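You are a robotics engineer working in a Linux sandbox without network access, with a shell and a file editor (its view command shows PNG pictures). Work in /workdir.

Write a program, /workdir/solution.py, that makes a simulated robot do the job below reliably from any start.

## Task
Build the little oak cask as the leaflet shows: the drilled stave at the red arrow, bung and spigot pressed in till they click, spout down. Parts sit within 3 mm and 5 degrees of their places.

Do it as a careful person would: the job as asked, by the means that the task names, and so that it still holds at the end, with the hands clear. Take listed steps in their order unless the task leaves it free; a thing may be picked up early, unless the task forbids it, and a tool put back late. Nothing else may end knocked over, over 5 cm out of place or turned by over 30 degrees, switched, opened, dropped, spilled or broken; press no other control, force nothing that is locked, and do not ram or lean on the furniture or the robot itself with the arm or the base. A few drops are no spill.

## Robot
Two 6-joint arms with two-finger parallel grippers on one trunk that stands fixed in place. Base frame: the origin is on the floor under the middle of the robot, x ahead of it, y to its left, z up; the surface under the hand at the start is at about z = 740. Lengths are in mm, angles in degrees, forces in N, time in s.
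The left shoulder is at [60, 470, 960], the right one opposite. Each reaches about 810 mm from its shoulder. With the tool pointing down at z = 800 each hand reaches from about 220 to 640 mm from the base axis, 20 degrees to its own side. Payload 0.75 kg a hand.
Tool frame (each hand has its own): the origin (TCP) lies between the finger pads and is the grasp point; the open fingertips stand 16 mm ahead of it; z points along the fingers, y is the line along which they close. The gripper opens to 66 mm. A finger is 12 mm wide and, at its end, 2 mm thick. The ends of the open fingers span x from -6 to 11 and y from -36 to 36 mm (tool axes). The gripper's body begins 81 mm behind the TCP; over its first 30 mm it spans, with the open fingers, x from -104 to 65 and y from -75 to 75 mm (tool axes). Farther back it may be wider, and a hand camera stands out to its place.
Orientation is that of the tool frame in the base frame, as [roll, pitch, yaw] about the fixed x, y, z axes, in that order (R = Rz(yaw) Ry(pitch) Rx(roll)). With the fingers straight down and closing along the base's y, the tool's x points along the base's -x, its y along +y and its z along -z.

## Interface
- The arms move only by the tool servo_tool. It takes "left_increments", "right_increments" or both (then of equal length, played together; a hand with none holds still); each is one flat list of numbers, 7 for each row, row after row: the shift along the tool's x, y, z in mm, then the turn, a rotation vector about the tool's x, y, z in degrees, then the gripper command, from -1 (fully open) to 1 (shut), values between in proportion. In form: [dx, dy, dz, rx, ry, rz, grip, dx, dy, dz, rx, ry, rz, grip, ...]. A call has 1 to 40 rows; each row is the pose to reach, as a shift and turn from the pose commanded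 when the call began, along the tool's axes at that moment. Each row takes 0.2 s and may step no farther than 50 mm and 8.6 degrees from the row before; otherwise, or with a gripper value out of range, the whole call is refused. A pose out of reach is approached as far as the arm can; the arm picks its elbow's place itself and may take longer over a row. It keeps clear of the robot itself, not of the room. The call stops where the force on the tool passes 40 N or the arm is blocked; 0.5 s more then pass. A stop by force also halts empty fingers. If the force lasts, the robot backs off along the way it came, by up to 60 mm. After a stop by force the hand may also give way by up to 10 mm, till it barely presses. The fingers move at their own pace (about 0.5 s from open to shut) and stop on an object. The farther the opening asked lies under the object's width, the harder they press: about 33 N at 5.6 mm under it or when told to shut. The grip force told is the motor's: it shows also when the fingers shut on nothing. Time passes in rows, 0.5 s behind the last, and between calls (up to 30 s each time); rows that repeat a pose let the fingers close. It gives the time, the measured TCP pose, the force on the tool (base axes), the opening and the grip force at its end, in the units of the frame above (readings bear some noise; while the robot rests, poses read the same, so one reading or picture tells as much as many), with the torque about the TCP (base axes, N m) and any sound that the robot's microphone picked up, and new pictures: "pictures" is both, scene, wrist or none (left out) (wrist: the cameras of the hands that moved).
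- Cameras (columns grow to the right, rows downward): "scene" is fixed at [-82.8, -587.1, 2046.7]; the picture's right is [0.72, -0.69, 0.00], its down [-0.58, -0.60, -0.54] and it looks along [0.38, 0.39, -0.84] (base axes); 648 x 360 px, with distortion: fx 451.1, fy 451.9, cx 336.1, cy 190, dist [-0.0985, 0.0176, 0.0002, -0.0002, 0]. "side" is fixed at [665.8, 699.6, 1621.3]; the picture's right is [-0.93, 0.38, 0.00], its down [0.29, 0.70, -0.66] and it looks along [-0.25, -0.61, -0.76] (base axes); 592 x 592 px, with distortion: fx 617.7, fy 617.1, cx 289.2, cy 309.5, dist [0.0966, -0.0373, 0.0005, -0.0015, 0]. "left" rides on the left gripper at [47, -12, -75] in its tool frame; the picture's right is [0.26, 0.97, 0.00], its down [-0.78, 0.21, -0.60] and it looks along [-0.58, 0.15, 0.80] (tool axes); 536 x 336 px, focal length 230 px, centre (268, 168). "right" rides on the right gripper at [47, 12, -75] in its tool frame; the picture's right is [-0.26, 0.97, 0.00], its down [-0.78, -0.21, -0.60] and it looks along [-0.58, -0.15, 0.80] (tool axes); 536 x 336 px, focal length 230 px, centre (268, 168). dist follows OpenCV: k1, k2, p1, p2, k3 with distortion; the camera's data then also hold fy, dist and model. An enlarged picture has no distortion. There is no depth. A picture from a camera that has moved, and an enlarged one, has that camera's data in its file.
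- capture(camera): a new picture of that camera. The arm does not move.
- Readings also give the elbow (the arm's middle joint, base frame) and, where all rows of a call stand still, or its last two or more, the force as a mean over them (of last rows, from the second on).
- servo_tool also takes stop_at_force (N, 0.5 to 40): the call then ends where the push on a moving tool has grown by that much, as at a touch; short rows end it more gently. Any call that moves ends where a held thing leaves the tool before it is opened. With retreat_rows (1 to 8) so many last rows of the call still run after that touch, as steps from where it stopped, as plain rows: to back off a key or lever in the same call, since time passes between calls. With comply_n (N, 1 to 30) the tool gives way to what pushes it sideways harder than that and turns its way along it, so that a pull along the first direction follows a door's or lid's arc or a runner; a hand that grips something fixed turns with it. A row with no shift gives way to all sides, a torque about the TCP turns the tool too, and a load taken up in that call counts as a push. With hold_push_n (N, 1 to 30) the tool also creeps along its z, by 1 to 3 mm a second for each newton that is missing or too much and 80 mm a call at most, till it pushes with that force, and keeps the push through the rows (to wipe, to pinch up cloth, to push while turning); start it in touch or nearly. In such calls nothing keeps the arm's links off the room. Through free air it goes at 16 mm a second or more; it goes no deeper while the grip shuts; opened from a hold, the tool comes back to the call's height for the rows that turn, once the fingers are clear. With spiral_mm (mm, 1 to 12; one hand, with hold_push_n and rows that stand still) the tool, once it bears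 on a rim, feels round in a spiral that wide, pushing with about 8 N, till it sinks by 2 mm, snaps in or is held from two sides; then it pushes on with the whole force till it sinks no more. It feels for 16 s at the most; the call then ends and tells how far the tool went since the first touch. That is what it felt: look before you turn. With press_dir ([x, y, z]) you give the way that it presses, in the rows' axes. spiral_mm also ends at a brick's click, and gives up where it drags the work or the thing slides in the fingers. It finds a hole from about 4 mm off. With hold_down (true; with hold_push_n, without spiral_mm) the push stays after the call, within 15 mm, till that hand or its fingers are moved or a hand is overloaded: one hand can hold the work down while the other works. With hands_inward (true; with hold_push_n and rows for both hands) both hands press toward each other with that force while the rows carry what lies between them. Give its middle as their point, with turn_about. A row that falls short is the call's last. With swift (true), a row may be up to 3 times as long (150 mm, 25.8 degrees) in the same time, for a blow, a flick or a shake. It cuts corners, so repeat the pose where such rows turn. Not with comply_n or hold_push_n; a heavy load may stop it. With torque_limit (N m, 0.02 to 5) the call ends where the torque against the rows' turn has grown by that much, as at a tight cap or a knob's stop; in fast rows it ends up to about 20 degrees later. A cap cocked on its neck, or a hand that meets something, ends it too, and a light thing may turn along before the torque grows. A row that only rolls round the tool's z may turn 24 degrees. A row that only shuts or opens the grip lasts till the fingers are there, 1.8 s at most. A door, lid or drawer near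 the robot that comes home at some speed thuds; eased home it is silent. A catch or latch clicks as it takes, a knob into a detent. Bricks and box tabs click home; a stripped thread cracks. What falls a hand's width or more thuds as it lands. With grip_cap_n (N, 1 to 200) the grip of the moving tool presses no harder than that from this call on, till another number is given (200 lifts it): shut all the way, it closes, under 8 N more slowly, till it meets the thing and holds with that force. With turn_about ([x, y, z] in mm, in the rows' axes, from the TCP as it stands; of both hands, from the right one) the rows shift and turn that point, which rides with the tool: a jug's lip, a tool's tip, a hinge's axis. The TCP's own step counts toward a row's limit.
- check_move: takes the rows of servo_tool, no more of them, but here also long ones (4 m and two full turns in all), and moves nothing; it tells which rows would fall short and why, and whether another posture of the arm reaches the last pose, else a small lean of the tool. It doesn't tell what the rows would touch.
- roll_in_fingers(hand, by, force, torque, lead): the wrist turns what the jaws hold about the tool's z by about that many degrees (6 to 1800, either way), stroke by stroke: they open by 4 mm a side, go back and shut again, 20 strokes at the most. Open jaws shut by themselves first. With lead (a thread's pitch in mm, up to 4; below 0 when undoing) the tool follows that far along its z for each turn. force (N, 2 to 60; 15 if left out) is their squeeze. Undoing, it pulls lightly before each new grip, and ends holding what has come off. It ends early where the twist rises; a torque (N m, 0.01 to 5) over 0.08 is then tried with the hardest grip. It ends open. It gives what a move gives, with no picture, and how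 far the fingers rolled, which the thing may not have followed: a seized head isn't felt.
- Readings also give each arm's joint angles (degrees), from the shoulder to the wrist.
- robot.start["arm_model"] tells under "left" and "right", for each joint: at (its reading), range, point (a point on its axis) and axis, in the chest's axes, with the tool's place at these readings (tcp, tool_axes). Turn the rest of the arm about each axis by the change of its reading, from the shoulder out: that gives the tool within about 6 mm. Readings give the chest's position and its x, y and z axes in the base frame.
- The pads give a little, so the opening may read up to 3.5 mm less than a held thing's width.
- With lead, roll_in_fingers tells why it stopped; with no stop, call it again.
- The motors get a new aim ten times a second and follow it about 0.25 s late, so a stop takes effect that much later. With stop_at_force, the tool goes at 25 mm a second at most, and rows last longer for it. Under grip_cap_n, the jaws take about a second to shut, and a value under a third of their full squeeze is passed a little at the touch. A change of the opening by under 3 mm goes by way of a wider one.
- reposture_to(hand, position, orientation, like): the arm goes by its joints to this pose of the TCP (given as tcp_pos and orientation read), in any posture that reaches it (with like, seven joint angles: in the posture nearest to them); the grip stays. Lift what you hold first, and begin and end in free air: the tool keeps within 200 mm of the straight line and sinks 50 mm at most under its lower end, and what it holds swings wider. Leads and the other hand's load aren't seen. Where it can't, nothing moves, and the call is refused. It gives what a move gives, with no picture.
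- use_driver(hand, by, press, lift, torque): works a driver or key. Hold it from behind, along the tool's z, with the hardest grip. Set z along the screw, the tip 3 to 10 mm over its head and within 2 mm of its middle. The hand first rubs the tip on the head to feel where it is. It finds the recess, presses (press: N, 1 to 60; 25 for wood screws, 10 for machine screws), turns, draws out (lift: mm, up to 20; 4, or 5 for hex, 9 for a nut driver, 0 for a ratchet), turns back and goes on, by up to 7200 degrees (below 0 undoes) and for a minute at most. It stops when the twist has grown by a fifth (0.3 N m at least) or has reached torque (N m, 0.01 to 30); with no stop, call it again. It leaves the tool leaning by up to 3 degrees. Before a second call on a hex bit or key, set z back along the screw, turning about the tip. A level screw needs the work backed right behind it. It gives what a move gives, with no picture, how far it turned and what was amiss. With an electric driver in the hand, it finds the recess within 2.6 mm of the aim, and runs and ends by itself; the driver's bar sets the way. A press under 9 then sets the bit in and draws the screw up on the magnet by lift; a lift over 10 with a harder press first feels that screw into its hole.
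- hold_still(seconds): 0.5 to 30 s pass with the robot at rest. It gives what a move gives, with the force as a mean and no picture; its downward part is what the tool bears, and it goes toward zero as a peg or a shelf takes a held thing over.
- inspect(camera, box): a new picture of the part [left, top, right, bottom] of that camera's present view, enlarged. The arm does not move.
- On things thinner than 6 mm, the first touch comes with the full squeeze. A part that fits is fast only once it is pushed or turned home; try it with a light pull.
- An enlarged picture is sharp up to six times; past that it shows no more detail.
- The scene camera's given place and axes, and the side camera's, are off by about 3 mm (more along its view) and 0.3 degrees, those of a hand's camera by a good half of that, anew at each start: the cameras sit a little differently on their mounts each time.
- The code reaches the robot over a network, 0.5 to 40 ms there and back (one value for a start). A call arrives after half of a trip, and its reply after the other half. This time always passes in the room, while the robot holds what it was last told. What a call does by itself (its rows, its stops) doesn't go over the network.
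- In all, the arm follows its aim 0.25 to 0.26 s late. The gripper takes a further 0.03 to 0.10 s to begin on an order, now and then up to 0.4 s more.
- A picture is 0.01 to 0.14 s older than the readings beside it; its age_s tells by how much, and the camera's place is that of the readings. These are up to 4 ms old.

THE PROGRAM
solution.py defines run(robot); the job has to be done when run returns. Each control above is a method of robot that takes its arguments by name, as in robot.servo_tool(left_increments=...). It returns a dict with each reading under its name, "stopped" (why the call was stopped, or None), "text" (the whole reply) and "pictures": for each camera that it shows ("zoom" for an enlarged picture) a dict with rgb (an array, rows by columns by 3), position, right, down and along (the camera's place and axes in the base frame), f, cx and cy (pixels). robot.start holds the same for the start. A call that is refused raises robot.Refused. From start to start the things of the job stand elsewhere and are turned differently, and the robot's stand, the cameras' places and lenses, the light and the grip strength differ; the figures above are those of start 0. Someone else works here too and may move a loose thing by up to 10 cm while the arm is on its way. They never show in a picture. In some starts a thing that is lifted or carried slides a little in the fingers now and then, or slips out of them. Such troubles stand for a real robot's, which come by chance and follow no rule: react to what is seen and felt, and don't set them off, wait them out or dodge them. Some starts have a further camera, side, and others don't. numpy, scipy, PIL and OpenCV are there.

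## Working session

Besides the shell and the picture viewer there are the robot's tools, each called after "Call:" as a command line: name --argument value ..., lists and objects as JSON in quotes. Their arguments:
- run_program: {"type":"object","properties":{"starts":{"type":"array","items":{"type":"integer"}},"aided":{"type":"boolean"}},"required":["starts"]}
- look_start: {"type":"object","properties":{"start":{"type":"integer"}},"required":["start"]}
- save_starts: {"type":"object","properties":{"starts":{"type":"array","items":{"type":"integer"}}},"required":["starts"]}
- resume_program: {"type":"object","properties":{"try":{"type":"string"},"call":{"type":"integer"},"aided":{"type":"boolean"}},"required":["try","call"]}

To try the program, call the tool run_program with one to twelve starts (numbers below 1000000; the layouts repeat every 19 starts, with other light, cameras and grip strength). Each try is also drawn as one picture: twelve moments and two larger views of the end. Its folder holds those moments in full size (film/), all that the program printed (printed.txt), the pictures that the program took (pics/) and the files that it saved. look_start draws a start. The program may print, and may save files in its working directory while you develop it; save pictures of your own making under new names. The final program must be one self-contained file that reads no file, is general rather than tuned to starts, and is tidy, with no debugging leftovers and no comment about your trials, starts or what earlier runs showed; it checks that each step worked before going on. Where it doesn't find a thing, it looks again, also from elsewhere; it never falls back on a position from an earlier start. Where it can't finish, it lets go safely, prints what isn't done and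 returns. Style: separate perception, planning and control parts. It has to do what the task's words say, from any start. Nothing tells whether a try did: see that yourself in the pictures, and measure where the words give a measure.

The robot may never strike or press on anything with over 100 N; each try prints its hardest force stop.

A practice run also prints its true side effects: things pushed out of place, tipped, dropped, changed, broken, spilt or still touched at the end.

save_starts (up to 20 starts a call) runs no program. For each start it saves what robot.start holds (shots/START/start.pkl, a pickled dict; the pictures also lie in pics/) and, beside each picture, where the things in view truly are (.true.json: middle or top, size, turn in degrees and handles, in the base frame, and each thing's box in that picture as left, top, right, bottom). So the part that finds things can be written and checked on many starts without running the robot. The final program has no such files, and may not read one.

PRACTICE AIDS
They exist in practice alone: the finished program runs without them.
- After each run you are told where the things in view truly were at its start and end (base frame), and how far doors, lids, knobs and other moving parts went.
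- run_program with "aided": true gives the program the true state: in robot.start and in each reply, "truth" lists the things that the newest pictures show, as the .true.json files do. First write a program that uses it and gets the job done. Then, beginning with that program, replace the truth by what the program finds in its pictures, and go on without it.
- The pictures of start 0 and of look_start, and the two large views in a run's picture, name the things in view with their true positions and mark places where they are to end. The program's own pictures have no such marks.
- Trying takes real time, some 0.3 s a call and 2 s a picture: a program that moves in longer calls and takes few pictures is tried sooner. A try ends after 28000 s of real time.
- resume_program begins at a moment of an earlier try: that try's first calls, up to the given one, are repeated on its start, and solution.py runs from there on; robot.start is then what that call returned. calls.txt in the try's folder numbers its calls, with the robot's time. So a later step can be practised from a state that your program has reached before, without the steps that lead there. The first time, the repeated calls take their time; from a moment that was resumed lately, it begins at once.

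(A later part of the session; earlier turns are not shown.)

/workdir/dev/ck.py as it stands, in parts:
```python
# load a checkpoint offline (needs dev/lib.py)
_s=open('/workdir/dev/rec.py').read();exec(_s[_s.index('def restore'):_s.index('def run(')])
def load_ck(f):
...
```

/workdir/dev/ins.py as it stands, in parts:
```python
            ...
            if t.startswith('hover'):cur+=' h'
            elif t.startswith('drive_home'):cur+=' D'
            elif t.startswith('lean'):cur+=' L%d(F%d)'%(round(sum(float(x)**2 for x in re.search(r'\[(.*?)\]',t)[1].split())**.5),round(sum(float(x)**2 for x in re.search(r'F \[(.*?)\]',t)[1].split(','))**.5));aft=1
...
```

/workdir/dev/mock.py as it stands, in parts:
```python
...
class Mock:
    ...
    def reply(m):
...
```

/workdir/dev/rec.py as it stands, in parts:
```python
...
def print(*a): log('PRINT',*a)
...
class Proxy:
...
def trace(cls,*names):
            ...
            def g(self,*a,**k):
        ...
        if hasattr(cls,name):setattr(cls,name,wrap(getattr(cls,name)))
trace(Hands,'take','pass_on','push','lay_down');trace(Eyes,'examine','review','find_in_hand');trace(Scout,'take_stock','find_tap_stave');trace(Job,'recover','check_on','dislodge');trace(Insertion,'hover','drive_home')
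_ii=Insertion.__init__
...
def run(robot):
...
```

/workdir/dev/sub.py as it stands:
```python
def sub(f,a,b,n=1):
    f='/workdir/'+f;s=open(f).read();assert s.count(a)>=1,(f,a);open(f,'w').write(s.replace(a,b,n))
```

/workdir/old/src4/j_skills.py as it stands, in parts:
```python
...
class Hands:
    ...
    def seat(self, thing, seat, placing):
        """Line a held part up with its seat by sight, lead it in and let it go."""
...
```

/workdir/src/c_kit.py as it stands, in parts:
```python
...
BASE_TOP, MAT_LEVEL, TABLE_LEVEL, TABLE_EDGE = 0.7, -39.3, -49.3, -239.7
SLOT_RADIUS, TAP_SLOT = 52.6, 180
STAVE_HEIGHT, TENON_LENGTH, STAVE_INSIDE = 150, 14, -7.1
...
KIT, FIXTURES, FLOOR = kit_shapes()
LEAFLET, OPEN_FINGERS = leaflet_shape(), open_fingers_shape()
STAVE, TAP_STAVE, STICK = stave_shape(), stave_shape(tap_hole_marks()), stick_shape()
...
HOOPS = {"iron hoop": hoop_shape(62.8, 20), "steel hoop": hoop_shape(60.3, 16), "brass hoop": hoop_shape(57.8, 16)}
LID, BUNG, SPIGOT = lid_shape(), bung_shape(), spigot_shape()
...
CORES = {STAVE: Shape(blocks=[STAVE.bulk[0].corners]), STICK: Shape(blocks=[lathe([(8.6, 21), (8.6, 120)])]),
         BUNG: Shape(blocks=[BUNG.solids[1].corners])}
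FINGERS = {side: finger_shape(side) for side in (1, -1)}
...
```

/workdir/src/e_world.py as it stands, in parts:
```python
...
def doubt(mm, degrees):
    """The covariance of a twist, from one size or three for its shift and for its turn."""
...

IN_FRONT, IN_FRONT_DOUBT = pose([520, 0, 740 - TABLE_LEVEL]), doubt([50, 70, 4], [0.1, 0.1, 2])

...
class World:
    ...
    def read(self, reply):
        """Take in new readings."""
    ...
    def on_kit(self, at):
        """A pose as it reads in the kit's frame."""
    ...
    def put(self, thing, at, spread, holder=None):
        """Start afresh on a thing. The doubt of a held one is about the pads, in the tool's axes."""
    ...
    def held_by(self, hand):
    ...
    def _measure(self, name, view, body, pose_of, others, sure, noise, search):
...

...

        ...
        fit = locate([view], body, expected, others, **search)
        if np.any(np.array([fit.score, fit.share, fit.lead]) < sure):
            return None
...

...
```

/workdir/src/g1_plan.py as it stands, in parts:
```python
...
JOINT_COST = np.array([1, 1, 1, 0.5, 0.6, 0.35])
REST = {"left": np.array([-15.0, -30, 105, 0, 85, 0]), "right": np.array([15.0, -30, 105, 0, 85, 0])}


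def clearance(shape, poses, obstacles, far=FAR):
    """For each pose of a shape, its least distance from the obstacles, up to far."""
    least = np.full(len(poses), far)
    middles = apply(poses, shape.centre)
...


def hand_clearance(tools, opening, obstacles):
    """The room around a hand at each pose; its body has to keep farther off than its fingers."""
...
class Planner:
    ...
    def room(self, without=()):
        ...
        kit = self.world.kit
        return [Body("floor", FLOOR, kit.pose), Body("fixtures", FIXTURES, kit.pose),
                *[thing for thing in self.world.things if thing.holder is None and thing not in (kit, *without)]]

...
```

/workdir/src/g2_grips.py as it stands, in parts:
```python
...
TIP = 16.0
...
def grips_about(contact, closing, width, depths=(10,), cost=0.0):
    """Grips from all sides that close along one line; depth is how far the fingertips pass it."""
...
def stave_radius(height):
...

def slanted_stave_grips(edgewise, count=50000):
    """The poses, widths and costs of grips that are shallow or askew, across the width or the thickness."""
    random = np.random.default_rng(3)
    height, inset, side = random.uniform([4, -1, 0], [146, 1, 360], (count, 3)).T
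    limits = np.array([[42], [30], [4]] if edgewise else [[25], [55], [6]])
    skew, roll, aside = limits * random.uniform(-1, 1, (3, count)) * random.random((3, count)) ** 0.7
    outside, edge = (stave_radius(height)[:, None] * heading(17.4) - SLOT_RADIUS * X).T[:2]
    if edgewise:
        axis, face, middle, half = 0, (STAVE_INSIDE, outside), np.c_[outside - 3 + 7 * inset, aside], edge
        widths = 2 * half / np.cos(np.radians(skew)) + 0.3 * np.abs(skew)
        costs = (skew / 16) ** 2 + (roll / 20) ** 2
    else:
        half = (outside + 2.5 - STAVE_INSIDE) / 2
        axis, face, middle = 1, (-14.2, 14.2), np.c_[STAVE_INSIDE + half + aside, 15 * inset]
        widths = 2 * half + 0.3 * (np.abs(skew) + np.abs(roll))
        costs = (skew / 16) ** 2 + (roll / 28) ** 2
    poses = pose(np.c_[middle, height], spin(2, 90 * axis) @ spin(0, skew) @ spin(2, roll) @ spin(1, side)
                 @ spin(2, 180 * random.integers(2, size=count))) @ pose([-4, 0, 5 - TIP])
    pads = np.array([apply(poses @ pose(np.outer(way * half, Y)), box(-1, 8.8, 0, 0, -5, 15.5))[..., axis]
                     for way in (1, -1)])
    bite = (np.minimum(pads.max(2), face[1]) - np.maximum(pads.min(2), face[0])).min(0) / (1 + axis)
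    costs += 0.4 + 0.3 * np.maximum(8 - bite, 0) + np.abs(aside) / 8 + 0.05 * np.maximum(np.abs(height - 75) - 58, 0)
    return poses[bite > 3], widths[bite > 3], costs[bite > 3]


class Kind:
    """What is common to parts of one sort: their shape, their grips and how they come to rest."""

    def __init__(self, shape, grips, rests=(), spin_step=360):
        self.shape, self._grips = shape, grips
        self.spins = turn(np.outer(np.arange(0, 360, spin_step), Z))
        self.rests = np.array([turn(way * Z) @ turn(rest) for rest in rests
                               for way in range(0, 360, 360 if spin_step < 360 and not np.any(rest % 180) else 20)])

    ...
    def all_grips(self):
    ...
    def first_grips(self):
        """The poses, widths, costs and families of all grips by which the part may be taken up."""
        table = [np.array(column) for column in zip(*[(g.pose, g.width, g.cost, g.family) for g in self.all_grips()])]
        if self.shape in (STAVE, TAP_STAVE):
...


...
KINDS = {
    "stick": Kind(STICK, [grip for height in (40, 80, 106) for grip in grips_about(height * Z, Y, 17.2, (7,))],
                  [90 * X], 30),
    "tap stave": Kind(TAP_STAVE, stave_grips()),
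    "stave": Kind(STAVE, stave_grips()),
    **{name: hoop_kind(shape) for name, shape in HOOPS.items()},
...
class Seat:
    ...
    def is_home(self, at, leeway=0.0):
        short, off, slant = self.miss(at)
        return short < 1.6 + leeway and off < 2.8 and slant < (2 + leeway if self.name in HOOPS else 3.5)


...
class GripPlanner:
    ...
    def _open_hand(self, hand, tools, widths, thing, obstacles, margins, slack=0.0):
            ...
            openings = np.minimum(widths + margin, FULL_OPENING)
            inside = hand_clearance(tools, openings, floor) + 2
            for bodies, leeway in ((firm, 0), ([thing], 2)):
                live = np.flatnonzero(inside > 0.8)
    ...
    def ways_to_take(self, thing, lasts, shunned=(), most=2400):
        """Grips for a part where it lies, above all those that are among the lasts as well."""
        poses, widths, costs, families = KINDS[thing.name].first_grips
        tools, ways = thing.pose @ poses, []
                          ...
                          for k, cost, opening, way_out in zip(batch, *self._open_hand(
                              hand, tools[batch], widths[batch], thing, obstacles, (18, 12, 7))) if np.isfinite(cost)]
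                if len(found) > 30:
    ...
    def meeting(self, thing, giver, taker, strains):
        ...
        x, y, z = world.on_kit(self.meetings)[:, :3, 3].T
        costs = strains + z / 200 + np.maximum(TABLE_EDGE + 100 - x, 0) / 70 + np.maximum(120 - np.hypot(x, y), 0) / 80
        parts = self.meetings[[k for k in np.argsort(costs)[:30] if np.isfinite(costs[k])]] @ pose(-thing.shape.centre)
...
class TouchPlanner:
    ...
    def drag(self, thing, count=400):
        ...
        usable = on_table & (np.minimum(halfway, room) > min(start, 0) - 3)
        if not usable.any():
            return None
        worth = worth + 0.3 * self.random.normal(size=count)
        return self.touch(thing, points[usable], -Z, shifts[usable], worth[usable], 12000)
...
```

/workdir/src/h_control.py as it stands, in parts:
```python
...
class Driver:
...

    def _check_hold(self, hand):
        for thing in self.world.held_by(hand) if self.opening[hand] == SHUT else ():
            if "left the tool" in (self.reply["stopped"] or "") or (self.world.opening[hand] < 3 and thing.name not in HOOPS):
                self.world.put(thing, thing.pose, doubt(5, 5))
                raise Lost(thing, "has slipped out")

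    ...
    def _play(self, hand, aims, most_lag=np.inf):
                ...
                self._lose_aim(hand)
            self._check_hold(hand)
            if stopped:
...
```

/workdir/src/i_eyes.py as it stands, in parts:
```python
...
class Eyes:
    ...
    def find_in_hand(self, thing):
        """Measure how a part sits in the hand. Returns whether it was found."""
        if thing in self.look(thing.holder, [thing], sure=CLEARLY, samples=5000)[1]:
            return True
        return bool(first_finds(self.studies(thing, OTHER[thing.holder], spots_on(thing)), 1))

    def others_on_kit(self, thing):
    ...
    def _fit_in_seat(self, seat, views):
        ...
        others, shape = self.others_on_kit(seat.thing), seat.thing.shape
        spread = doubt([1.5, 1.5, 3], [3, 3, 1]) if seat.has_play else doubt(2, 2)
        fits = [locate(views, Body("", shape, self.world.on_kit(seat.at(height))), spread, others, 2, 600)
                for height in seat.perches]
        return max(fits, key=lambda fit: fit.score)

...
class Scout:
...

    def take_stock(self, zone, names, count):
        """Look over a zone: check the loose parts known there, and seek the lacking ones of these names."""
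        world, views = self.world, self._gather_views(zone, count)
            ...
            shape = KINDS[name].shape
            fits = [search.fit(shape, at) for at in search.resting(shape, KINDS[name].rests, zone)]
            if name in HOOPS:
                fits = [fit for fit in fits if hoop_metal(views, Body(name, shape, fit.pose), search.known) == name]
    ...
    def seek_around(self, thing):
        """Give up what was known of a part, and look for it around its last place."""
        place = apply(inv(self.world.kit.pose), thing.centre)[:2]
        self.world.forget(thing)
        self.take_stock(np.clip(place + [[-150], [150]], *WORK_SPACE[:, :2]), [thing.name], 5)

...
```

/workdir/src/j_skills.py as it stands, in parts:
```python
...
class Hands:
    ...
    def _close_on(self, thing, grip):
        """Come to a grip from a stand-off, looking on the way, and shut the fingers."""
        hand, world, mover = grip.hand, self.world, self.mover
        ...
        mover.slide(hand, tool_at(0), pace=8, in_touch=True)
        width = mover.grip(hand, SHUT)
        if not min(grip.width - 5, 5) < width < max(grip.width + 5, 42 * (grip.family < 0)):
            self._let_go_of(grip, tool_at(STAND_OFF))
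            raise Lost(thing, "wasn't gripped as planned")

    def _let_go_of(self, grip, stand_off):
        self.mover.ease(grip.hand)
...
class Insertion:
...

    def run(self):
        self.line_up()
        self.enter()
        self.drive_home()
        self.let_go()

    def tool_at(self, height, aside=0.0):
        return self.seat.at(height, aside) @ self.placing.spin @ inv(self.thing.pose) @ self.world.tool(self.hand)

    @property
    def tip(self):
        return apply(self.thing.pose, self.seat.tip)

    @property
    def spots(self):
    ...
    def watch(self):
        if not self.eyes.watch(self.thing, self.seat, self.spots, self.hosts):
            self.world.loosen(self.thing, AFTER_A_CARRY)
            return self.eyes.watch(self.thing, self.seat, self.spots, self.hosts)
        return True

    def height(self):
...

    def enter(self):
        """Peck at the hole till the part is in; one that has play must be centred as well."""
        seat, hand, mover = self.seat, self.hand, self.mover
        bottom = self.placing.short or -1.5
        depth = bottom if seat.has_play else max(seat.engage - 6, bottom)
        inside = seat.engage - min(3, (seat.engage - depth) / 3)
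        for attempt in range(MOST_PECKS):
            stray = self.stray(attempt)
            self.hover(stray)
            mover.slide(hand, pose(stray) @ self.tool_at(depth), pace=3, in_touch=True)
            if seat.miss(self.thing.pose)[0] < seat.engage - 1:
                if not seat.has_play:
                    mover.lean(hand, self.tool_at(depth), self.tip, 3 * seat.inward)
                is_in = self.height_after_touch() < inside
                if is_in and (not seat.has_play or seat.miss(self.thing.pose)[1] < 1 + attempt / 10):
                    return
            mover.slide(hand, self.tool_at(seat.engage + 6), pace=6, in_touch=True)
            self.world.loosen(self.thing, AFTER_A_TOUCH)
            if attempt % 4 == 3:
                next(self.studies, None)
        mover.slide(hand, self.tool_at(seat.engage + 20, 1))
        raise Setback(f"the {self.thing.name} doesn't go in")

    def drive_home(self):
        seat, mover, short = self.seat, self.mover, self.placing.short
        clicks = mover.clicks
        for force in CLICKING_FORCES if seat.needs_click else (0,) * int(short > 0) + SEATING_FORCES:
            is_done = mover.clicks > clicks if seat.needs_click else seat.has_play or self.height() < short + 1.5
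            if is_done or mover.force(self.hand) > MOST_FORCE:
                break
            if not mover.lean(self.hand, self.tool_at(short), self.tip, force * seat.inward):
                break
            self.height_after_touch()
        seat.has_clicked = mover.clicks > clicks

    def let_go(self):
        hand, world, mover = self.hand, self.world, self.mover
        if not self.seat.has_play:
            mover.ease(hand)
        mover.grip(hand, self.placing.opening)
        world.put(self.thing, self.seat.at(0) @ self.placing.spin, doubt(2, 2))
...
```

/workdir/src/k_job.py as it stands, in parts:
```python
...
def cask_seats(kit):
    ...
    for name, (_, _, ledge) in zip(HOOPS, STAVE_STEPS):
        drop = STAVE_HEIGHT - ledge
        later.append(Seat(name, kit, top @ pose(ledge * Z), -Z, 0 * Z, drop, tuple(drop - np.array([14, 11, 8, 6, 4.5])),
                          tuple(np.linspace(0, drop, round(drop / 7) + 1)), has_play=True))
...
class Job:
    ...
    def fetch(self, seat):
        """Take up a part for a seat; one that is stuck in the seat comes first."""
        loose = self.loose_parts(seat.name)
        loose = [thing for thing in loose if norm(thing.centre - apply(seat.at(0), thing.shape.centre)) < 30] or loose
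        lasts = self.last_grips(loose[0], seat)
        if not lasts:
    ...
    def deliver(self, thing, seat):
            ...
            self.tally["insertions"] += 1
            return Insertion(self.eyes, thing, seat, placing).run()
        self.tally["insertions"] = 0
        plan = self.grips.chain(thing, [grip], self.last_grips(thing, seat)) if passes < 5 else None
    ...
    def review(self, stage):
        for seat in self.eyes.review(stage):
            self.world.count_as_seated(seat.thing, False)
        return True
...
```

View /workdir/tmp/m1.png

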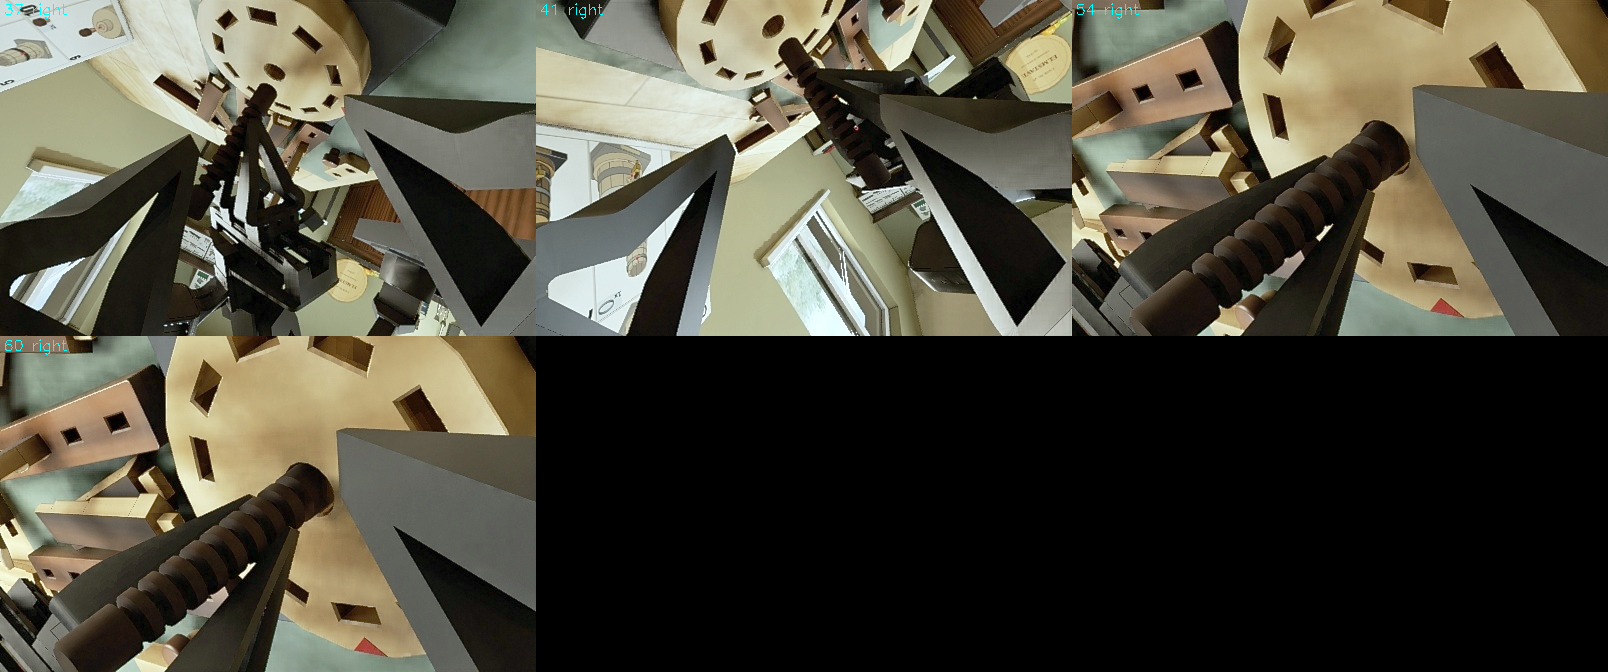

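```bash
cd /workdir; cp -r src old/src7_pre; cat > tmp/ed1.py <<'E'
exec(open('/workdir/dev/sub.py').read())
# A walls
sub('src/c_kit.py','''LEAFLET, OPEN_FINGERS =''','''WALLS = Shape(blocks=[box(-900, 600, -760, -715, -100, 1000), box(545, 600, -760, 900, -100, 1000)])
LEAFLET, OPEN_FINGERS =''')
sub('src/g1_plan.py','''Body("fixtures", FIXTURES, kit.pose),
''','''Body("fixtures", FIXTURES, kit.pose), Body("walls", WALLS, kit.pose),
''')
# B slanted grips
s=open('/workdir/src/g2_grips.py').read()
a=s.index('def slanted_stave_grips');b=s.index('class Kind:')
s=s[:a]+'''def slanted_stave_grips(edgewise, count=50000):
    """The poses, widths, spans and costs of grips that are shallow or askew, across the width or the thickness.

    Across the width, the pads have to reach over the stave's outer corners, or they squeeze it out.
    """
    random = np.random.default_rng(3)
    height, inset, side = random.uniform([4, -1, 0], [146, 1, 360], (count, 3)).T
    limits = np.array([[42], [30], [4]] if edgewise else [[25], [55], [6]])
    skew, roll, aside = limits * random.uniform(-1, 1, (3, count)) * random.random((3, count)) ** 0.7
    corner, edge = (stave_radius(height)[:, None] * heading(17.4) - SLOT_RADIUS * X).T[:2]
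    if edgewise:
        axis, middle, half = 0, np.c_[corner - 2 + 6 * inset, aside], edge
        spans = 2 * half / np.cos(np.radians(skew)) + 0.3 * np.abs(skew)
        costs = (skew / 16) ** 2 + (roll / 20) ** 2
    else:
        half = (corner + 2.5 - STAVE_INSIDE) / 2
        axis, middle = 1, np.c_[STAVE_INSIDE + half + aside, 15 * inset]
        spans = 2 * half + 0.3 * (np.abs(skew) + np.abs(roll))
        costs = (skew / 16) ** 2 + (roll / 28) ** 2
    poses = pose(np.c_[middle, height], spin(2, 90 * axis) @ spin(0, skew) @ spin(2, roll) @ spin(1, side)
                 @ spin(2, 180 * random.integers(2, size=count))) @ pose([-4, 0, 5 - TIP])
    pads = np.array([apply(poses @ pose(np.outer(way * half, Y)), box(-1, 8.8, 0, 0, -5, 15.5))[..., axis]
                     for way in (1, -1)])
    if edgewise:
        lacking = 4 - np.minimum(pads.max(2) - corner, corner - pads.min(2)).min(0)
    else:
        lacking = 8 - (np.minimum(pads.max(2), 14.2) - np.maximum(pads.min(2), -14.2)).min(0) / 2
    costs += (0.4 + 0.3 * np.maximum(lacking, 0) + 0.4 * np.maximum(lacking - 3, 0) + np.abs(aside) / 8
              + 0.05 * np.maximum(np.abs(height - 75) - 58, 0))
    return [column[lacking < (7 if edgewise else 5)] for column in (poses, 2 * half, spans, costs)]


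'''+s[b:]
open('/workdir/src/g2_grips.py','w').write(s)
sub('src/g2_grips.py','''        """The poses, widths, costs and families of all grips by which the part may be taken up."""
        table = [np.array(column) for column in zip(*[(g.pose, g.width, g.cost, g.family) for g in self.all_grips()])]''',
'''        """The poses, widths, spans, costs and families of all grips by which the part may be taken up."""
        table = [np.array(column) for column in zip(*[(grip.pose, grip.width, grip.width, grip.cost, grip.family)
                                                      for grip in self.all_grips()])]''')
sub('src/g2_grips.py','poses, widths, costs, families = KINDS','poses, widths, spans, costs, families = KINDS')
sub('src/g2_grips.py','hand, tools[batch], widths[batch], thing, obstacles, (18, 12, 7)','hand, tools[batch], spans[batch], thing, obstacles, (18, 12, 7)')
sub('src/g2_grips.py','''            inside = hand_clearance(tools, openings, floor) + 2
''','''            inside = hand_clearance(tools, openings, floor) + 3
            inside[inside < 2] = 0
''')
sub('src/g2_grips.py','z / 200 + np.maximum(TABLE_EDGE + 100 - x, 0) / 70','z / 140 + np.maximum(TABLE_EDGE + 120 - x, 0) / 50')
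sub('src/j_skills.py','''        width = mover.grip(hand, SHUT)
''','''        width = mover.grip(hand, SHUT)
        if grip.family < 0 and 26 < width < grip.width - 2.1:
            mover.grip(hand, grip.opening)
            mover.slide(hand, tool_at(0) @ pose(2.5 * Z), pace=3, in_touch=True)
            width = mover.grip(hand, SHUT)
''')
sub('src/j_skills.py','''        """Come to a grip from a stand-off, looking on the way, and shut the fingers."""''','''        """Come to a grip from a stand-off, looking on the way, and shut the fingers; deeper if they fell short."""''')
# D stick grips
sub('src/g2_grips.py','''    "stick": Kind(STICK, [grip for height in (40, 80, 106) for grip in grips_about(height * Z, Y, 17.2, (7,))],
                  [90 * X], 30),''','''    "stick": Kind(STICK, [grip for height in (60, 85, 108) for grip in grips_about(height * Z, Y, 17.2, (7,))
                          if height > 100 or abs(grip.pose[2, 2]) < 0.8], [90 * X], 30),''')
# I share bonus
sub('src/e_world.py','np.array([fit.score, fit.share, fit.lead]) < sure','np.array([fit.score, fit.share + min(fit.score, 16) / 400, fit.lead]) < sure')
# hinged doubt
sub('src/e_world.py','''IN_FRONT, IN_FRONT_DOUBT =''','''def hinged(spread, lever):
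    """The doubt in a pose, told about a point that lies so far from the one that it was told about."""
    carry = np.eye(6)
    carry[:3, 3:] = np.radians(np.cross(np.eye(3), lever)).T
    return carry @ spread @ carry.T


IN_FRONT, IN_FRONT_DOUBT =''')
sub('src/i_eyes.py','''        spread = doubt([1.5, 1.5, 3], [3, 3, 1]) if seat.has_play else doubt(2, 2)
        fits = [locate(views, Body("", shape, self.world.on_kit(seat.at(height))), spread, others, 2, 600)
                for height in seat.perches]
        return max(fits, key=lambda fit: fit.score)''','''        lever = self.world.on_kit(seat.at(0))[:3, :3] @ (shape.centre - seat.tip)
        spread = doubt([1.5, 1.5, 3], [3, 3, 1]) if seat.has_play else hinged(doubt(1.8, 3), lever)
        fits = []
        for height in seat.perches:
            fits.append(locate(views, Body("", shape, self.world.on_kit(seat.at(height))), spread, others, 2, 600))
            if fits[0].share > 0.6 and fits[0].score > 45:
                break
        return max(fits, key=lambda fit: fit.score)''')
# E hoops
sub('src/k_job.py','top @ pose(ledge * Z), -Z, 0 * Z, drop,','top @ pose((ledge + 0.7) * Z), -Z, 0 * Z, drop,')
sub('src/k_job.py','drop = STAVE_HEIGHT - ledge\n','drop = STAVE_HEIGHT - ledge - 0.7\n')
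sub('src/g2_grips.py','''        short, off, slant = self.miss(at)
        return short < 1.6 + leeway and off < 2.8 and slant < (2 + leeway if self.name in HOOPS else 3.5)''',
'''        limits = (2.2 + leeway, 4, 2.4 + leeway) if self.name in HOOPS else (1.6 + leeway, 2.8, 3.5)
        return np.all(np.array(self.miss(at)) < limits)''')
# F hold check
sub('src/h_control.py','''    def _check_hold(self, hand):
        for thing in self.world.held_by(hand) if self.opening[hand] == SHUT else ():
            if "left the tool" in (self.reply["stopped"] or "") or (self.world.opening[hand] < 3 and thing.name not in HOOPS):
                self.world.put(thing, thing.pose, doubt(5, 5))
                raise Lost(thing, "has slipped out")''','''    def _check_hold(self):
        for thing in self.world.things:
            if thing.holder and self.opening[thing.holder] == SHUT and (
                    f"({thing.holder} hand): the held thing left" in (self.reply["stopped"] or "")
                    or (self.world.opening[thing.holder] < 3 and thing.name not in HOOPS)):
                self.world.put(thing, thing.pose, doubt(5, 5))
                raise Lost(thing, "has slipped out")''')
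sub('src/h_control.py','self._check_hold(hand)','self._check_hold()')
E
python tmp/ed1.py; grep -n "STOPPED" runs/019*/log.txt | head -20; grep -h "left the tool" -B3 -A3 runs/019_start4/log.txt | cut -c1-220 | head -60
```

```text
runs/019_start1/log.txt:181: 192  549.4   198   STOPPED servo_tool stopped in row 20 (right hand): the arm was blocked (forearm on something outside); the commanded pose is now the measured one
runs/019_start2/log.txt:304: 304  724.6   281   STOPPED servo_tool stopped in row 4 (right hand): the held thing left the tool; the commanded pose is now the measured one
runs/019_start2/log.txt:390: 402  973.8   359   STOPPED servo_tool stopped in row 5 (left hand): the held thing left the tool; the commanded pose is now the measured one
runs/019_start2/log.txt:412: 428 1041.2   382   STOPPED servo_tool stopped in row 5 (left hand): the held thing left the tool; the commanded pose is now the measured one
runs/019_start2/log.txt:665: 688 1706.4   663   STOPPED servo_tool stopped in row 2 (left hand): the held thing left the tool; the commanded pose is now the measured one
runs/019_start3/log.txt:469: 495 1248.2   475   STOPPED servo_tool stopped in row 7 (left hand): the held thing left the tool; the commanded pose is now the measured one
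runs/019_start3/log.txt:508: 541 1374.7   518   STOPPED servo_tool stopped in row 6 (left hand): the held thing left the tool; the commanded pose is now the measured one
runs/019_start3/log.txt:584: 621 1574.0   595   STOPPED servo_tool stopped in row 5 (left hand): the held thing left the tool; the commanded pose is now the measured one
runs/019_start4/log.txt:263: 273  701.8   264   STOPPED servo_tool stopped in row 17 (left hand): the held thing left the tool; the commanded pose is now the measured one
runs/019_start4/log.txt:570: 593 1488.3   569   STOPPED servo_tool stopped in row 6 (left hand): the held thing left the tool; the commanded pose is now the measured one
 269  682.3   260  == CK stave S(-36) seated 4
 269  682.3   262  pass_on stave@[ 64. 304.   7.] G(right,w12,o66,c0.5,f215,p[ -1.   0. 110.],y[-1. -0. -0.],z[ 0.    0.71 -0.71]) .
 271  691.4   264   v136 left f230 | kit 124/0.64/124 d1.4,0.3 | stave 56/0.78/56 d1.5,2.0
 273  701.8   264   STOPPED servo_tool stopped in row 17 (left hand): the held thing left the tool; the commanded pose is now the measured one
 273  701.8   264   TEXT heard: thud, thud, thud
 273  701.8   264   TEXT stopped in row 17 (left hand): the held thing left the tool; the commanded pose is now the measured one
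 273  701.8   264   SHORT right [-2.62 -8.86 -0.87 10.25 -3.94 -1.82] clock: 701.8 ; left_tcp_pos: [371.8, 82.4, 938.4] ; left_orientation: [-174.0, 17.4, 82.7] ; left_force: [1.6, -1.6, 0.4] ; left_wrist_torque: [0.08, 
 273  701.8   264  PRINT Setback: the right arm was stopped on its way.
 273  701.8   264  == CK stave S(-36) seated 4
--
 588 1480.5   569   v294 left f230 | kit 18/0.78/4 d1.7,0.1 | stave 48/0.70/48 d0.4,0.7
 590 1483.0   569   v295 left f230 | kit NO 10/0.69/0 | stave 54/0.67/54 d0.7,0.2
 592 1486.5   569   grip left 0.0 -> 34.5 F [-8.7, -1.2, 2.3]
 593 1488.3   569   STOPPED servo_tool stopped in row 6 (left hand): the held thing left the tool; the commanded pose is now the measured one
 593 1488.3   569   TEXT stopped in row 6 (left hand): the held thing left the tool; the commanded pose is now the measured one
 593 1488.3   569  PRINT Setback: the stave has slipped out.
 593 1488.3   569  recover stave@[117. 461. -26.]
 593 1488.3   569   forget stave@[117. 461. -26.]
```

```bash
cd /workdir; cat > tmp/ed2.py <<'E'
exec(open('/workdir/dev/sub.py').read())
sub('src/j_skills.py','''    def run(self):
        self.line_up()
        self.enter()
        self.drive_home()
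        self.let_go()
''','''    def run(self):
        """Returns whether the part went in and has been let go."""
        self.line_up()
        clicks = self.mover.clicks
        if not self.enter():
            return False
        if self.seat.needs_click:
            self.press_home(clicks)
        elif not self.seat.has_play:
            self.ease_home()
        self.seat.has_clicked = self.mover.clicks > clicks
        self.let_go()
        return True
''')
sub('src/j_skills.py','''        if not self.eyes.watch(self.thing, self.seat, self.spots, self.hosts):
            self.world.loosen(self.thing, AFTER_A_CARRY)
            return self.eyes.watch(self.thing, self.seat, self.spots, self.hosts)
        return True
''','''        """Measure the part; if no camera finds it, allow that it has slid, and then look from elsewhere."""
        if self.eyes.watch(self.thing, self.seat, self.spots, self.hosts):
            return True
        self.world.loosen(self.thing, AFTER_A_CARRY)
        return self.eyes.watch(self.thing, self.seat, self.spots, self.hosts) or bool(first_finds(self.studies, 1))
''')
s=open('/workdir/src/j_skills.py').read()
a=s.index('    def enter(self):');b=s.index('    def let_go(self):')
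s=s[:a]+'''    def enter(self):
        """Peck at the hole till the part is in; one that has play must be centred as well. Returns whether it is."""
        seat, hand, mover = self.seat, self.hand, self.mover
        bottom = self.placing.short or -1.5
        depth = bottom if seat.has_play else max(seat.engage - 6, bottom)
        inside, blocked = seat.engage - min(3, (seat.engage - depth) / 3), 0
        for attempt in range(MOST_PECKS):
            stray = self.stray(attempt)
            self.hover(stray)
            mover.slide(hand, pose(stray) @ self.tool_at(depth), pace=3, in_touch=True)
            reached = seat.miss(self.thing.pose)[0]
            if reached < seat.engage - 1:
                if not seat.has_play:
                    mover.lean(hand, self.tool_at(depth), self.tip, 3 * seat.inward)
                is_in = self.height_after_touch() < inside
                if is_in and (not seat.has_play or seat.miss(self.thing.pose)[1] < 1.3 + attempt / 5):
                    return True
            mover.slide(hand, self.tool_at(seat.engage + 6), pace=6, in_touch=True)
            self.world.loosen(self.thing, AFTER_A_TOUCH)
            blocked += reached > seat.engage + 2
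            if blocked > 4:
                break
            if attempt % 4 == 3:
                next(self.studies, None)
        mover.slide(hand, self.tool_at(seat.engage + 20, 1))
        return False

    def lean(self, force):
        """Push the part toward the place where it is let go. Returns whether more force may be tried."""
        has_run = self.mover.lean(self.hand, self.tool_at(self.placing.short), self.tip, force * self.seat.inward)
        self.height_after_touch()
        return has_run and self.mover.force(self.hand) < MOST_FORCE

    def ease_home(self):
        """Lean on a loose part only while it sinks: what is left, it drops when it is let go."""
        for force in (0, *SEATING_FORCES[:2])[not self.placing.short:]:
            before = self.height()
            if before < self.placing.short + 1.5 or not self.lean(force) or (force and self.height() > before - 0.7):
                break

    def press_home(self, clicks):
        """Lean harder and harder, till there have been more clicks than these."""
        for force in CLICKING_FORCES:
            if self.mover.clicks > clicks or not self.lean(force):
                break

'''+s[b:]
open('/workdir/src/j_skills.py','w').write(s)
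sub('src/k_job.py','''            return Insertion(self.eyes, thing, seat, placing).run()
''','''            if Insertion(self.eyes, thing, seat, placing).run():
                return
            self.tally["setbacks"] += 1
''')
sub('src/i_eyes.py','''        """Measure how a part sits in the hand. Returns whether it was found."""
        if thing in self.look(thing.holder, [thing], sure=CLEARLY, samples=5000)[1]:
            return True
        return bool(first_finds(self.studies(thing, OTHER[thing.holder], spots_on(thing)), 1))
''','''        """Measure how a part sits in the hand; if need be, hold it up in the middle. Returns whether it was found."""
        hand = thing.holder

        def is_found():
            return (thing in self.look(hand, [thing], sure=CLEARLY, samples=5000)[1]
                    or bool(first_finds(self.studies(thing, OTHER[hand], spots_on(thing)), 1)))

        if is_found():
            return True
        self.mover.park(OTHER[hand])
        self.mover.go(hand, SHOWING[hand])
        return is_found()
''')
sub('src/g1_plan.py','''

def clearance(''','''
SHOWING = {"left": np.array([-42.0, -17, 100, 0, 70, 0]), "right": np.array([42.0, -17, 100, 0, 70, 0])}


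def clearance(''')
sub('src/g1_plan.py','''85, 0])}

SHOWING''','''85, 0])}
SHOWING''')
sub('src/k_job.py','''        for seat in self.eyes.review(stage):
''','''        """Look over the filled seats of a stage, but for the stick's, which the staves hide."""
        for seat in self.eyes.review([seat for seat in stage if seat.name != "stick"]):
''')
sub('src/c_kit.py','''         BUNG: Shape(blocks=[BUNG.solids[1].corners])}''','''         BUNG: Shape(blocks=[BUNG.solids[1].corners]), SPIGOT: Shape(blocks=[SPIGOT.solids[0].corners])}''')
sub('src/i_eyes.py','''    def take_stock(self, zone, names, count):
        """Look over a zone: check the loose parts known there, and seek the lacking ones of these names."""''',
'''    def take_stock(self, zone, names, count, last_places=()):
        """Look over a zone: check the loose parts known there, and seek the lacking ones of these names."""''')
sub('src/i_eyes.py','''            fits = [search.fit(shape, at) for at in search.resting(shape, KINDS[name].rests, zone)]
''','''            nearby = [locate(views, Body(name, shape, at), doubt(10, 10), search.known, samples=6000).pose
                      for at in last_places]
            fits = [search.fit(shape, at) for at in (*nearby, *search.resting(shape, KINDS[name].rests, zone))]
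''')
sub('src/i_eyes.py','''        place = apply(inv(self.world.kit.pose), thing.centre)[:2]
        self.world.forget(thing)
        self.take_stock(np.clip(place + [[-150], [150]], *WORK_SPACE[:, :2]), [thing.name], 5)''',
'''        at = self.world.on_kit(thing.pose)
        self.world.forget(thing)
        zone = np.clip(apply(at, thing.shape.centre)[:2] + [[-150], [150]], *WORK_SPACE[:, :2])
        self.take_stock(zone, [thing.name], 5, [at])''')
sub('src/k_job.py','''        """Take up a part for a seat; one that is stuck in the seat comes first."""
        loose = self.loose_parts(seat.name)
        loose = [thing for thing in loose if norm(thing.centre - apply(seat.at(0), thing.shape.centre)) < 30] or loose
''','''        """Take up a part for a seat; one that is stuck in the seat comes first, and one that is home stays."""
        loose = self.loose_parts(seat.name)
        loose = [thing for thing in loose if norm(thing.centre - apply(seat.at(0), thing.shape.centre)) < 30] or loose
        if seat.is_home(loose[0].pose):
            seat.thing = loose[0]
            return
''')
sub('dev/rec.py',"trace(Insertion,'hover','drive_home')","trace(Insertion,'hover','ease_home','press_home')")
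sub('dev/ins.py',"t.startswith('drive_home')","t.startswith(('ease_home','press_home'))")
E
python tmp/ed2.py; cat > tmp/t1.py <<'E'
exec(open('/workdir/dev/lib.py').read());exec(open('/workdir/dev/ck.py').read())
for h in HANDS: print(forward(h,SHOWING[h])[0], forward(h,REST[h])[0][:3,3])
print([len(x[0]) for x in map(slanted_stave_grips,(True,False))])
E
python tmp/t1.py; sed -n 1,400p runs/019_start3/log.txt | awk '$1>=125 && $1<=160' | cut -c1-200; ls runs/019_start3/ck01*
```

```text
[[  -0.66    0.67    0.34  325.83]
 [   0.6     0.74   -0.3   230.65]
 [  -0.45    0.     -0.89 1122.84]
 [   0.      0.      0.      1.  ]] [ 310.84  402.79 1139.48]
[[  -0.66   -0.67    0.34  325.83]
 [  -0.6     0.74    0.3  -230.65]
 [  -0.45    0.     -0.89 1122.84]
 [   0.      0.      0.      1.  ]] [ 310.84 -402.79 1139.48]
[44734, 44296]
 125  325.7   138  lean left [-0. -0. -3.] F [-2.1, 2.2, 1.3] off [-0.28  0.87 -6.85] ok
 125  325.7   138  pre [1.19 2.02 0.42] tip [ 0.9  -1.81  1.19] rot [-0.4  -0.15] sd 2.8
 126  325.7   139  v65 right f649 | kit 130/0.65/130 d0.6,0.1 | tap s 70/0.66/70 d0.3,0.7
 127  325.7   140  v66 side f4873 | kit 73/0.61/73 d0.2,0.0 | tap s 53/0.60/53 d0.5,0.5
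 128  325.7   140  v67 scene f2185 | kit 206/0.68/206 d0.2,0.0 | tap s 76/0.74/76 d0.3,0.4
 128  325.7   140  miss [1.19 0.67 0.43] tip [ 0.04 -0.66  1.19] rot [0.22 0.3 ] sd 0.25
 128  325.7   140  drive_home
 130  330.4   140  grip left 21.5 -> 21.1 F [-1.0, 1.3, 0.2]
 131  332.7   140  == CK tap stave S(180) seated 1
 131  332.7   140  examine S(180)
 132  332.7   141   v68 left f518 | kit 102/0.66/102 d1.8,0.2
 133  332.7   141   v69 right f492 | kit 68/0.74/68 d0.4,0.1
 134  332.7   142   v70 scene f2181 | kit 131/0.71/131 d0.1,0.0
 135  332.7   142   v71 side f4877 | kit 95/0.67/95 d0.3,0.0
 135  332.7   144   miss fit tap stave 4 views 307/0.63/811 [0.27 0.2  0.38] home
 135  332.7   144  == CK stave S(0) seated 2
 135  332.7   147  check_on stave@[-70. 244.  46.]
 137  344.4   148   v72 left f230 | kit 192/0.68/192 d0.9,0.1 | stave 23/0.46/23 d2.7,0.9
 138  344.4   153  dislodge stave@[-71. 245.  48.]
 138  344.4   153   check_on stave@[-71. 245.  48.]
 138  344.4   153    v73 left f483 | kit 177/0.74/177 d0.1,0.1 | stave 53/0.57/53 d0.4,0.1
 140  352.7   154    v74 left f230 | kit 259/0.66/259 d1.1,0.1 | stave 73/0.65/73 d1.4,1.0
 141  352.7   159  PRINT Setback: the stave can be neither gripped nor dragged.
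 141  352.7   159  v75 left f531 | kit 207/0.63/207 d0.3,0.1 | stave 111/0.72/111 d0.6,0.5
 141  352.7   159  == CK stave S(0) seated 2
 141  352.7   162  check_on stave@[-71. 244.  48.]
 143  364.3   164   v76 left f230 | kit 135/0.67/135 d0.9,0.1 | stave 91/0.67/91 d1.5,0.8
 144  364.3   168  take stave@[-70. 243.  47.] G(left,w9,o28,c0.0,f276,p[ -2.   0. 135.],y[1. 0. 0.],z[ 0. -0. -1.])
 144  364.3   169   v77 left f474 | kit 183/0.63/183 d0.5,0.0 | stave 93/0.64/93 d0.4,0.2
 146  376.6   170   v78 left f230 | kit 165/0.67/165 d4.1,0.4 | stave 23/0.61/23 d0.9,1.3
 148  379.4   170   v79 left f230 | kit 152/0.69/152 d1.8,0.2 | stave 29/0.63/29 d0.8,0.2
 150  383.0   170   grip left 0.0 -> 10.9 F [2.7, -3.1, 6.0]
 151  384.9   170   find_in_hand stave@[-73. 245.  71.]
 152  384.9   171  v80 left f230 | kit 144/0.69/144 d2.1,0.2 | stave 23/0.63/23 d1.6,1.1
 152  384.9   171  == CK stave S(0) seated 2
 152  384.9   172  pass_on stave@[-72. 245.  70.] G(right,w12,o66,c0.7,f146,p[-1.  0. 86.],y[1. 0. 0.],z[ 0.    0.97 -0.26]) .
 155  399.2   174   v81 left f230 | kit 72/0.66/72 d3.5,0.3 | stave 30/0.73/30 d1.7,0.5
 157  408.5   175   v82 right f230 | kit 264/0.67/264 d2.0,0.1 | stave 65/0.68/65 d2.8,1.2
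 159  412.1   177   v83 right f230 | kit 246/0.69/246 d0.8,0.1 | stave 62/0.64/62 d0.5,0.3
runs/019_start3/ck0112.pkl
runs/019_start3/ck0131.pkl
runs/019_start3/ck0135.pkl
runs/019_start3/ck0141.pkl
runs/019_start3/ck0152.pkl
runs/019_start3/ck0165.pkl
runs/019_start3/ck0186.pkl
runs/019_start3/ck0190.pkl
```

```bash
cd /workdir; cat > tmp/ed3.py <<'E'
exec(open('/workdir/dev/sub.py').read())
sub('src/g1_plan.py','''np.array([-42.0, -17, 100, 0, 70, 0]), "right": np.array([42.0, -17, 100, 0, 70, 0])}''','''np.array([-42.0, -3, 103, 0, 58, 0]), "right": np.array([42.0, -3, 103, 0, 58, 0])}''')
sub('src/g2_grips.py','''        if not usable.any():
            return None
        worth = worth''','''        if not usable.any() or abs(axis[2]) > 0.9 and shape in (STAVE, TAP_STAVE, STICK):
            return None
        worth = worth''')
E
python tmp/ed3.py; python tmp/t1.py; (timeout 570 python dev/mock.py 0 > tmp/mock0.txt 2>&1 &  timeout 570 python dev/mock.py 1 0 press > tmp/mock1.txt 2>&1; wait); cat tmp/mock0.txt tmp/mock1.txt
```

```text
[[  -0.69    0.67    0.28  367.7 ]
 [   0.62    0.74   -0.25  192.94]
 [  -0.37    0.     -0.93 1025.36]
 [   0.      0.      0.      1.  ]] [ 310.84  402.79 1139.48]
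[[  -0.69   -0.67    0.28  367.7 ]
 [  -0.62    0.74    0.25 -192.94]
 [  -0.37    0.     -0.93 1025.36]
 [   0.      0.      0.      1.  ]] [ 310.84 -402.79 1139.48]
[44734, 44296]
0 stick   grip left c0.0 f13 w17   insert left c0.3 s0.0 o30 tilt45 | True cpu 6 sim 43
1 tap stave   grip left c0.0 f17 w15   insert left c0.2 s0.0 o27 tilt60 | True cpu 9 sim 36
2 stave   grip left c0.0 f224 w12   grip right c0.0 f20 w15   grip left c1.9 f281 w9   insert left c1.9 s0.0 o22 tilt75 | True cpu 15 sim 88
3 stave   grip right c2.1 f-1 w38   grip left c0.5 f144 w12   insert left c0.4 s0.0 o25 tilt45 | True cpu 14 sim 71
4 stave   grip left c0.5 f-1 w36   grip right c0.4 f155 w12   insert right c0.4 s0.0 o25 tilt30 | True cpu 13 sim 75
5 stave   grip left c0.2 f170 w34   grip right c0.0 f294 w9   grip left c0.3 f10 w15   insert left c0.2 s0.0 o27 tilt75 | True cpu 22 sim 94
6 stave   grip left c0.4 f-1 w36   grip right c0.5 f161 w12   insert right c0.4 s0.0 o25 tilt75 | True cpu 17 sim 68
7 stave   grip left c0.7 f-1 w34   grip right c1.3 f349 w9   insert right c0.6 s0.0 o22 tilt45 | True cpu 14 sim 73
8 stave   grip left c2.2 f-1 w36   grip right c0.7 f294 w9   insert right c0.6 s0.0 o22 tilt30 | True cpu 29 sim 67
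9 stave   grip left c2.5 f-1 w34   grip right c1.7 f351 w9   insert right c1.0 s0.0 o22 tilt30 | True cpu 26 sim 73
10 stave   grip left c0.2 f59 w36   grip right c0.2 f173 w34   grip left c2.7 f362 w9   insert left c1.6 s0.0 o22 tilt45 | True cpu 16 sim 106
11 iron hoop   grip right c0.0 f0 w2   insert right c1.7 s121.3 o15 tilt45 | True cpu 7 sim 44
12 steel hoop   grip right c0.0 f0 w2   insert right c2.6 s70.3 o15 tilt45 | True cpu 12 sim 33
13 brass hoop   grip right c0.0 f1 w2   insert right c2.6 s20.0 o15 tilt30 | True cpu 7 sim 44
14 lid   grip right c0.0 f30 w40   insert right c0.1 s0.0 o52 tilt45 | True cpu 10 sim 34
15 bung   grip right c2.5 f61 w28   insert right c0.2 s0.0 o40 tilt45   push right c0.7   push right c0.7 | True cpu 20 sim 144
16 spigot   grip left c0.0 f40 w15   insert left c0.2 s0.0 o28 tilt30   push right c0.3   push right c0.3 | True cpu 12 sim 117
sim 1256 calls 450 pics 355 cpu 258
0 stick   grip left c0.0 f12 w17   insert left c0.3 s0.0 o30 tilt45   push left c0.8 | True cpu 6 sim 74
1 tap stave   grip left c0.0 f17 w15   insert left c0.2 s0.0 o27 tilt60   push left c0.6 | True cpu 10 sim 68
2 stave   grip left c0.0 f153 w12   grip right c0.0 f24 w15   grip left c2.9 f382 w33   insert left c1.7 s0.0 o45 tilt60   push left c1.1 | True cpu 12 sim 111
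3 stave   grip left c1.0 f171 w34   grip right c0.0 f296 w9   grip left c0.4 f78 w15   insert left c0.3 s0.0 o27 tilt75   push left c0.9 | True cpu 14 sim 125
/workdir/tmp/all.py:1977: UserWarning: Gimbal lock detected. Setting third angle to zero since it is not possible to uniquely determine all angles.
  self._take(self.robot.servo_tool(**{hand + "_increments": increments}))
4 stave   grip left c0.2 f53 w36   grip right c0.7 f301 w9   insert right c0.6 s0.0 o22 tilt90   push right c1.2 | True cpu 13 sim 107
5 stave   grip left c0.2 f126 w36   grip right c0.0 f232 w12   grip left c0.4 f10 w15   insert left c0.3 s0.0 o27 tilt75   push left c0.7 | True cpu 30 sim 123
6 stave   grip left c0.2 f59 w36   grip right c0.5 f161 w12   insert right c0.4 s0.0 o25 tilt75   push right c1.0 | True cpu 23 sim 93
7 stave   grip left c2.4 f-1 w36   grip right c0.2 f272 w34   grip left c1.3 f349 w9   insert left c0.6 s0.0 o22 tilt45   push left c0.6 | True cpu 32 sim 130
8 stave   grip left c0.6 f-1 w33   grip right c0.0 f22 w15   grip left c1.8 f361 w9   insert left c1.0 s0.0 o22 tilt45   push right c0.9 | True cpu 22 sim 133
9 stave   grip left c1.2 f-1 w17   grip right c2.7 f349 w9   insert right c1.8 s4.0 o22 tilt45   push left c0.5 | True cpu 21 sim 97
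10 stave   grip left c2.8 f-1 w12   grip right c0.0 f91 w15   grip left c2.0 f360 w9   insert left c1.0 s0.0 o22 tilt30   push left c0.8 | True cpu 28 sim 114
11 iron hoop   grip right c0.0 f0 w2   insert right c1.7 s121.3 o15 tilt45   push left c1.8 | True cpu 12 sim 71
12 steel hoop   grip right c0.0 f11 w2   insert right c2.7 s70.3 o15 tilt45   push left c1.7 | True cpu 12 sim 72
13 brass hoop   push right c-3.0   push right c-2.9   push right c-2.8   push right c-2.8   push right c-2.8   push right c-2.9   push right c-2.8   push right c-2.9   push right c-2.9   push right c-2.7   push right c-3.1   push right c-3.0   push right c-2.9   push right c-2.9   push right c-3.0   push right c-2.6   push right c-2.6   push right c-3.0   push right c-3.1   push right c-3.1   push right c-2.8   push right c-2.8   push right c-2.9   push right c-2.7   push right c-2.9   push right c-2.7   push right c-3.0   push right c-2.9   push right c-3.0   push right c-2.8   push right c-2.9   push right c-2.7   push right c-2.9   push right c-2.8   push right c-2.8   push right c-2.9   push right c-2.7   push right c-2.8   push right c-2.8   push right c-2.9 | False cpu 215 sim 1232
sim 2581 calls 961 pics 689 cpu 453
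```

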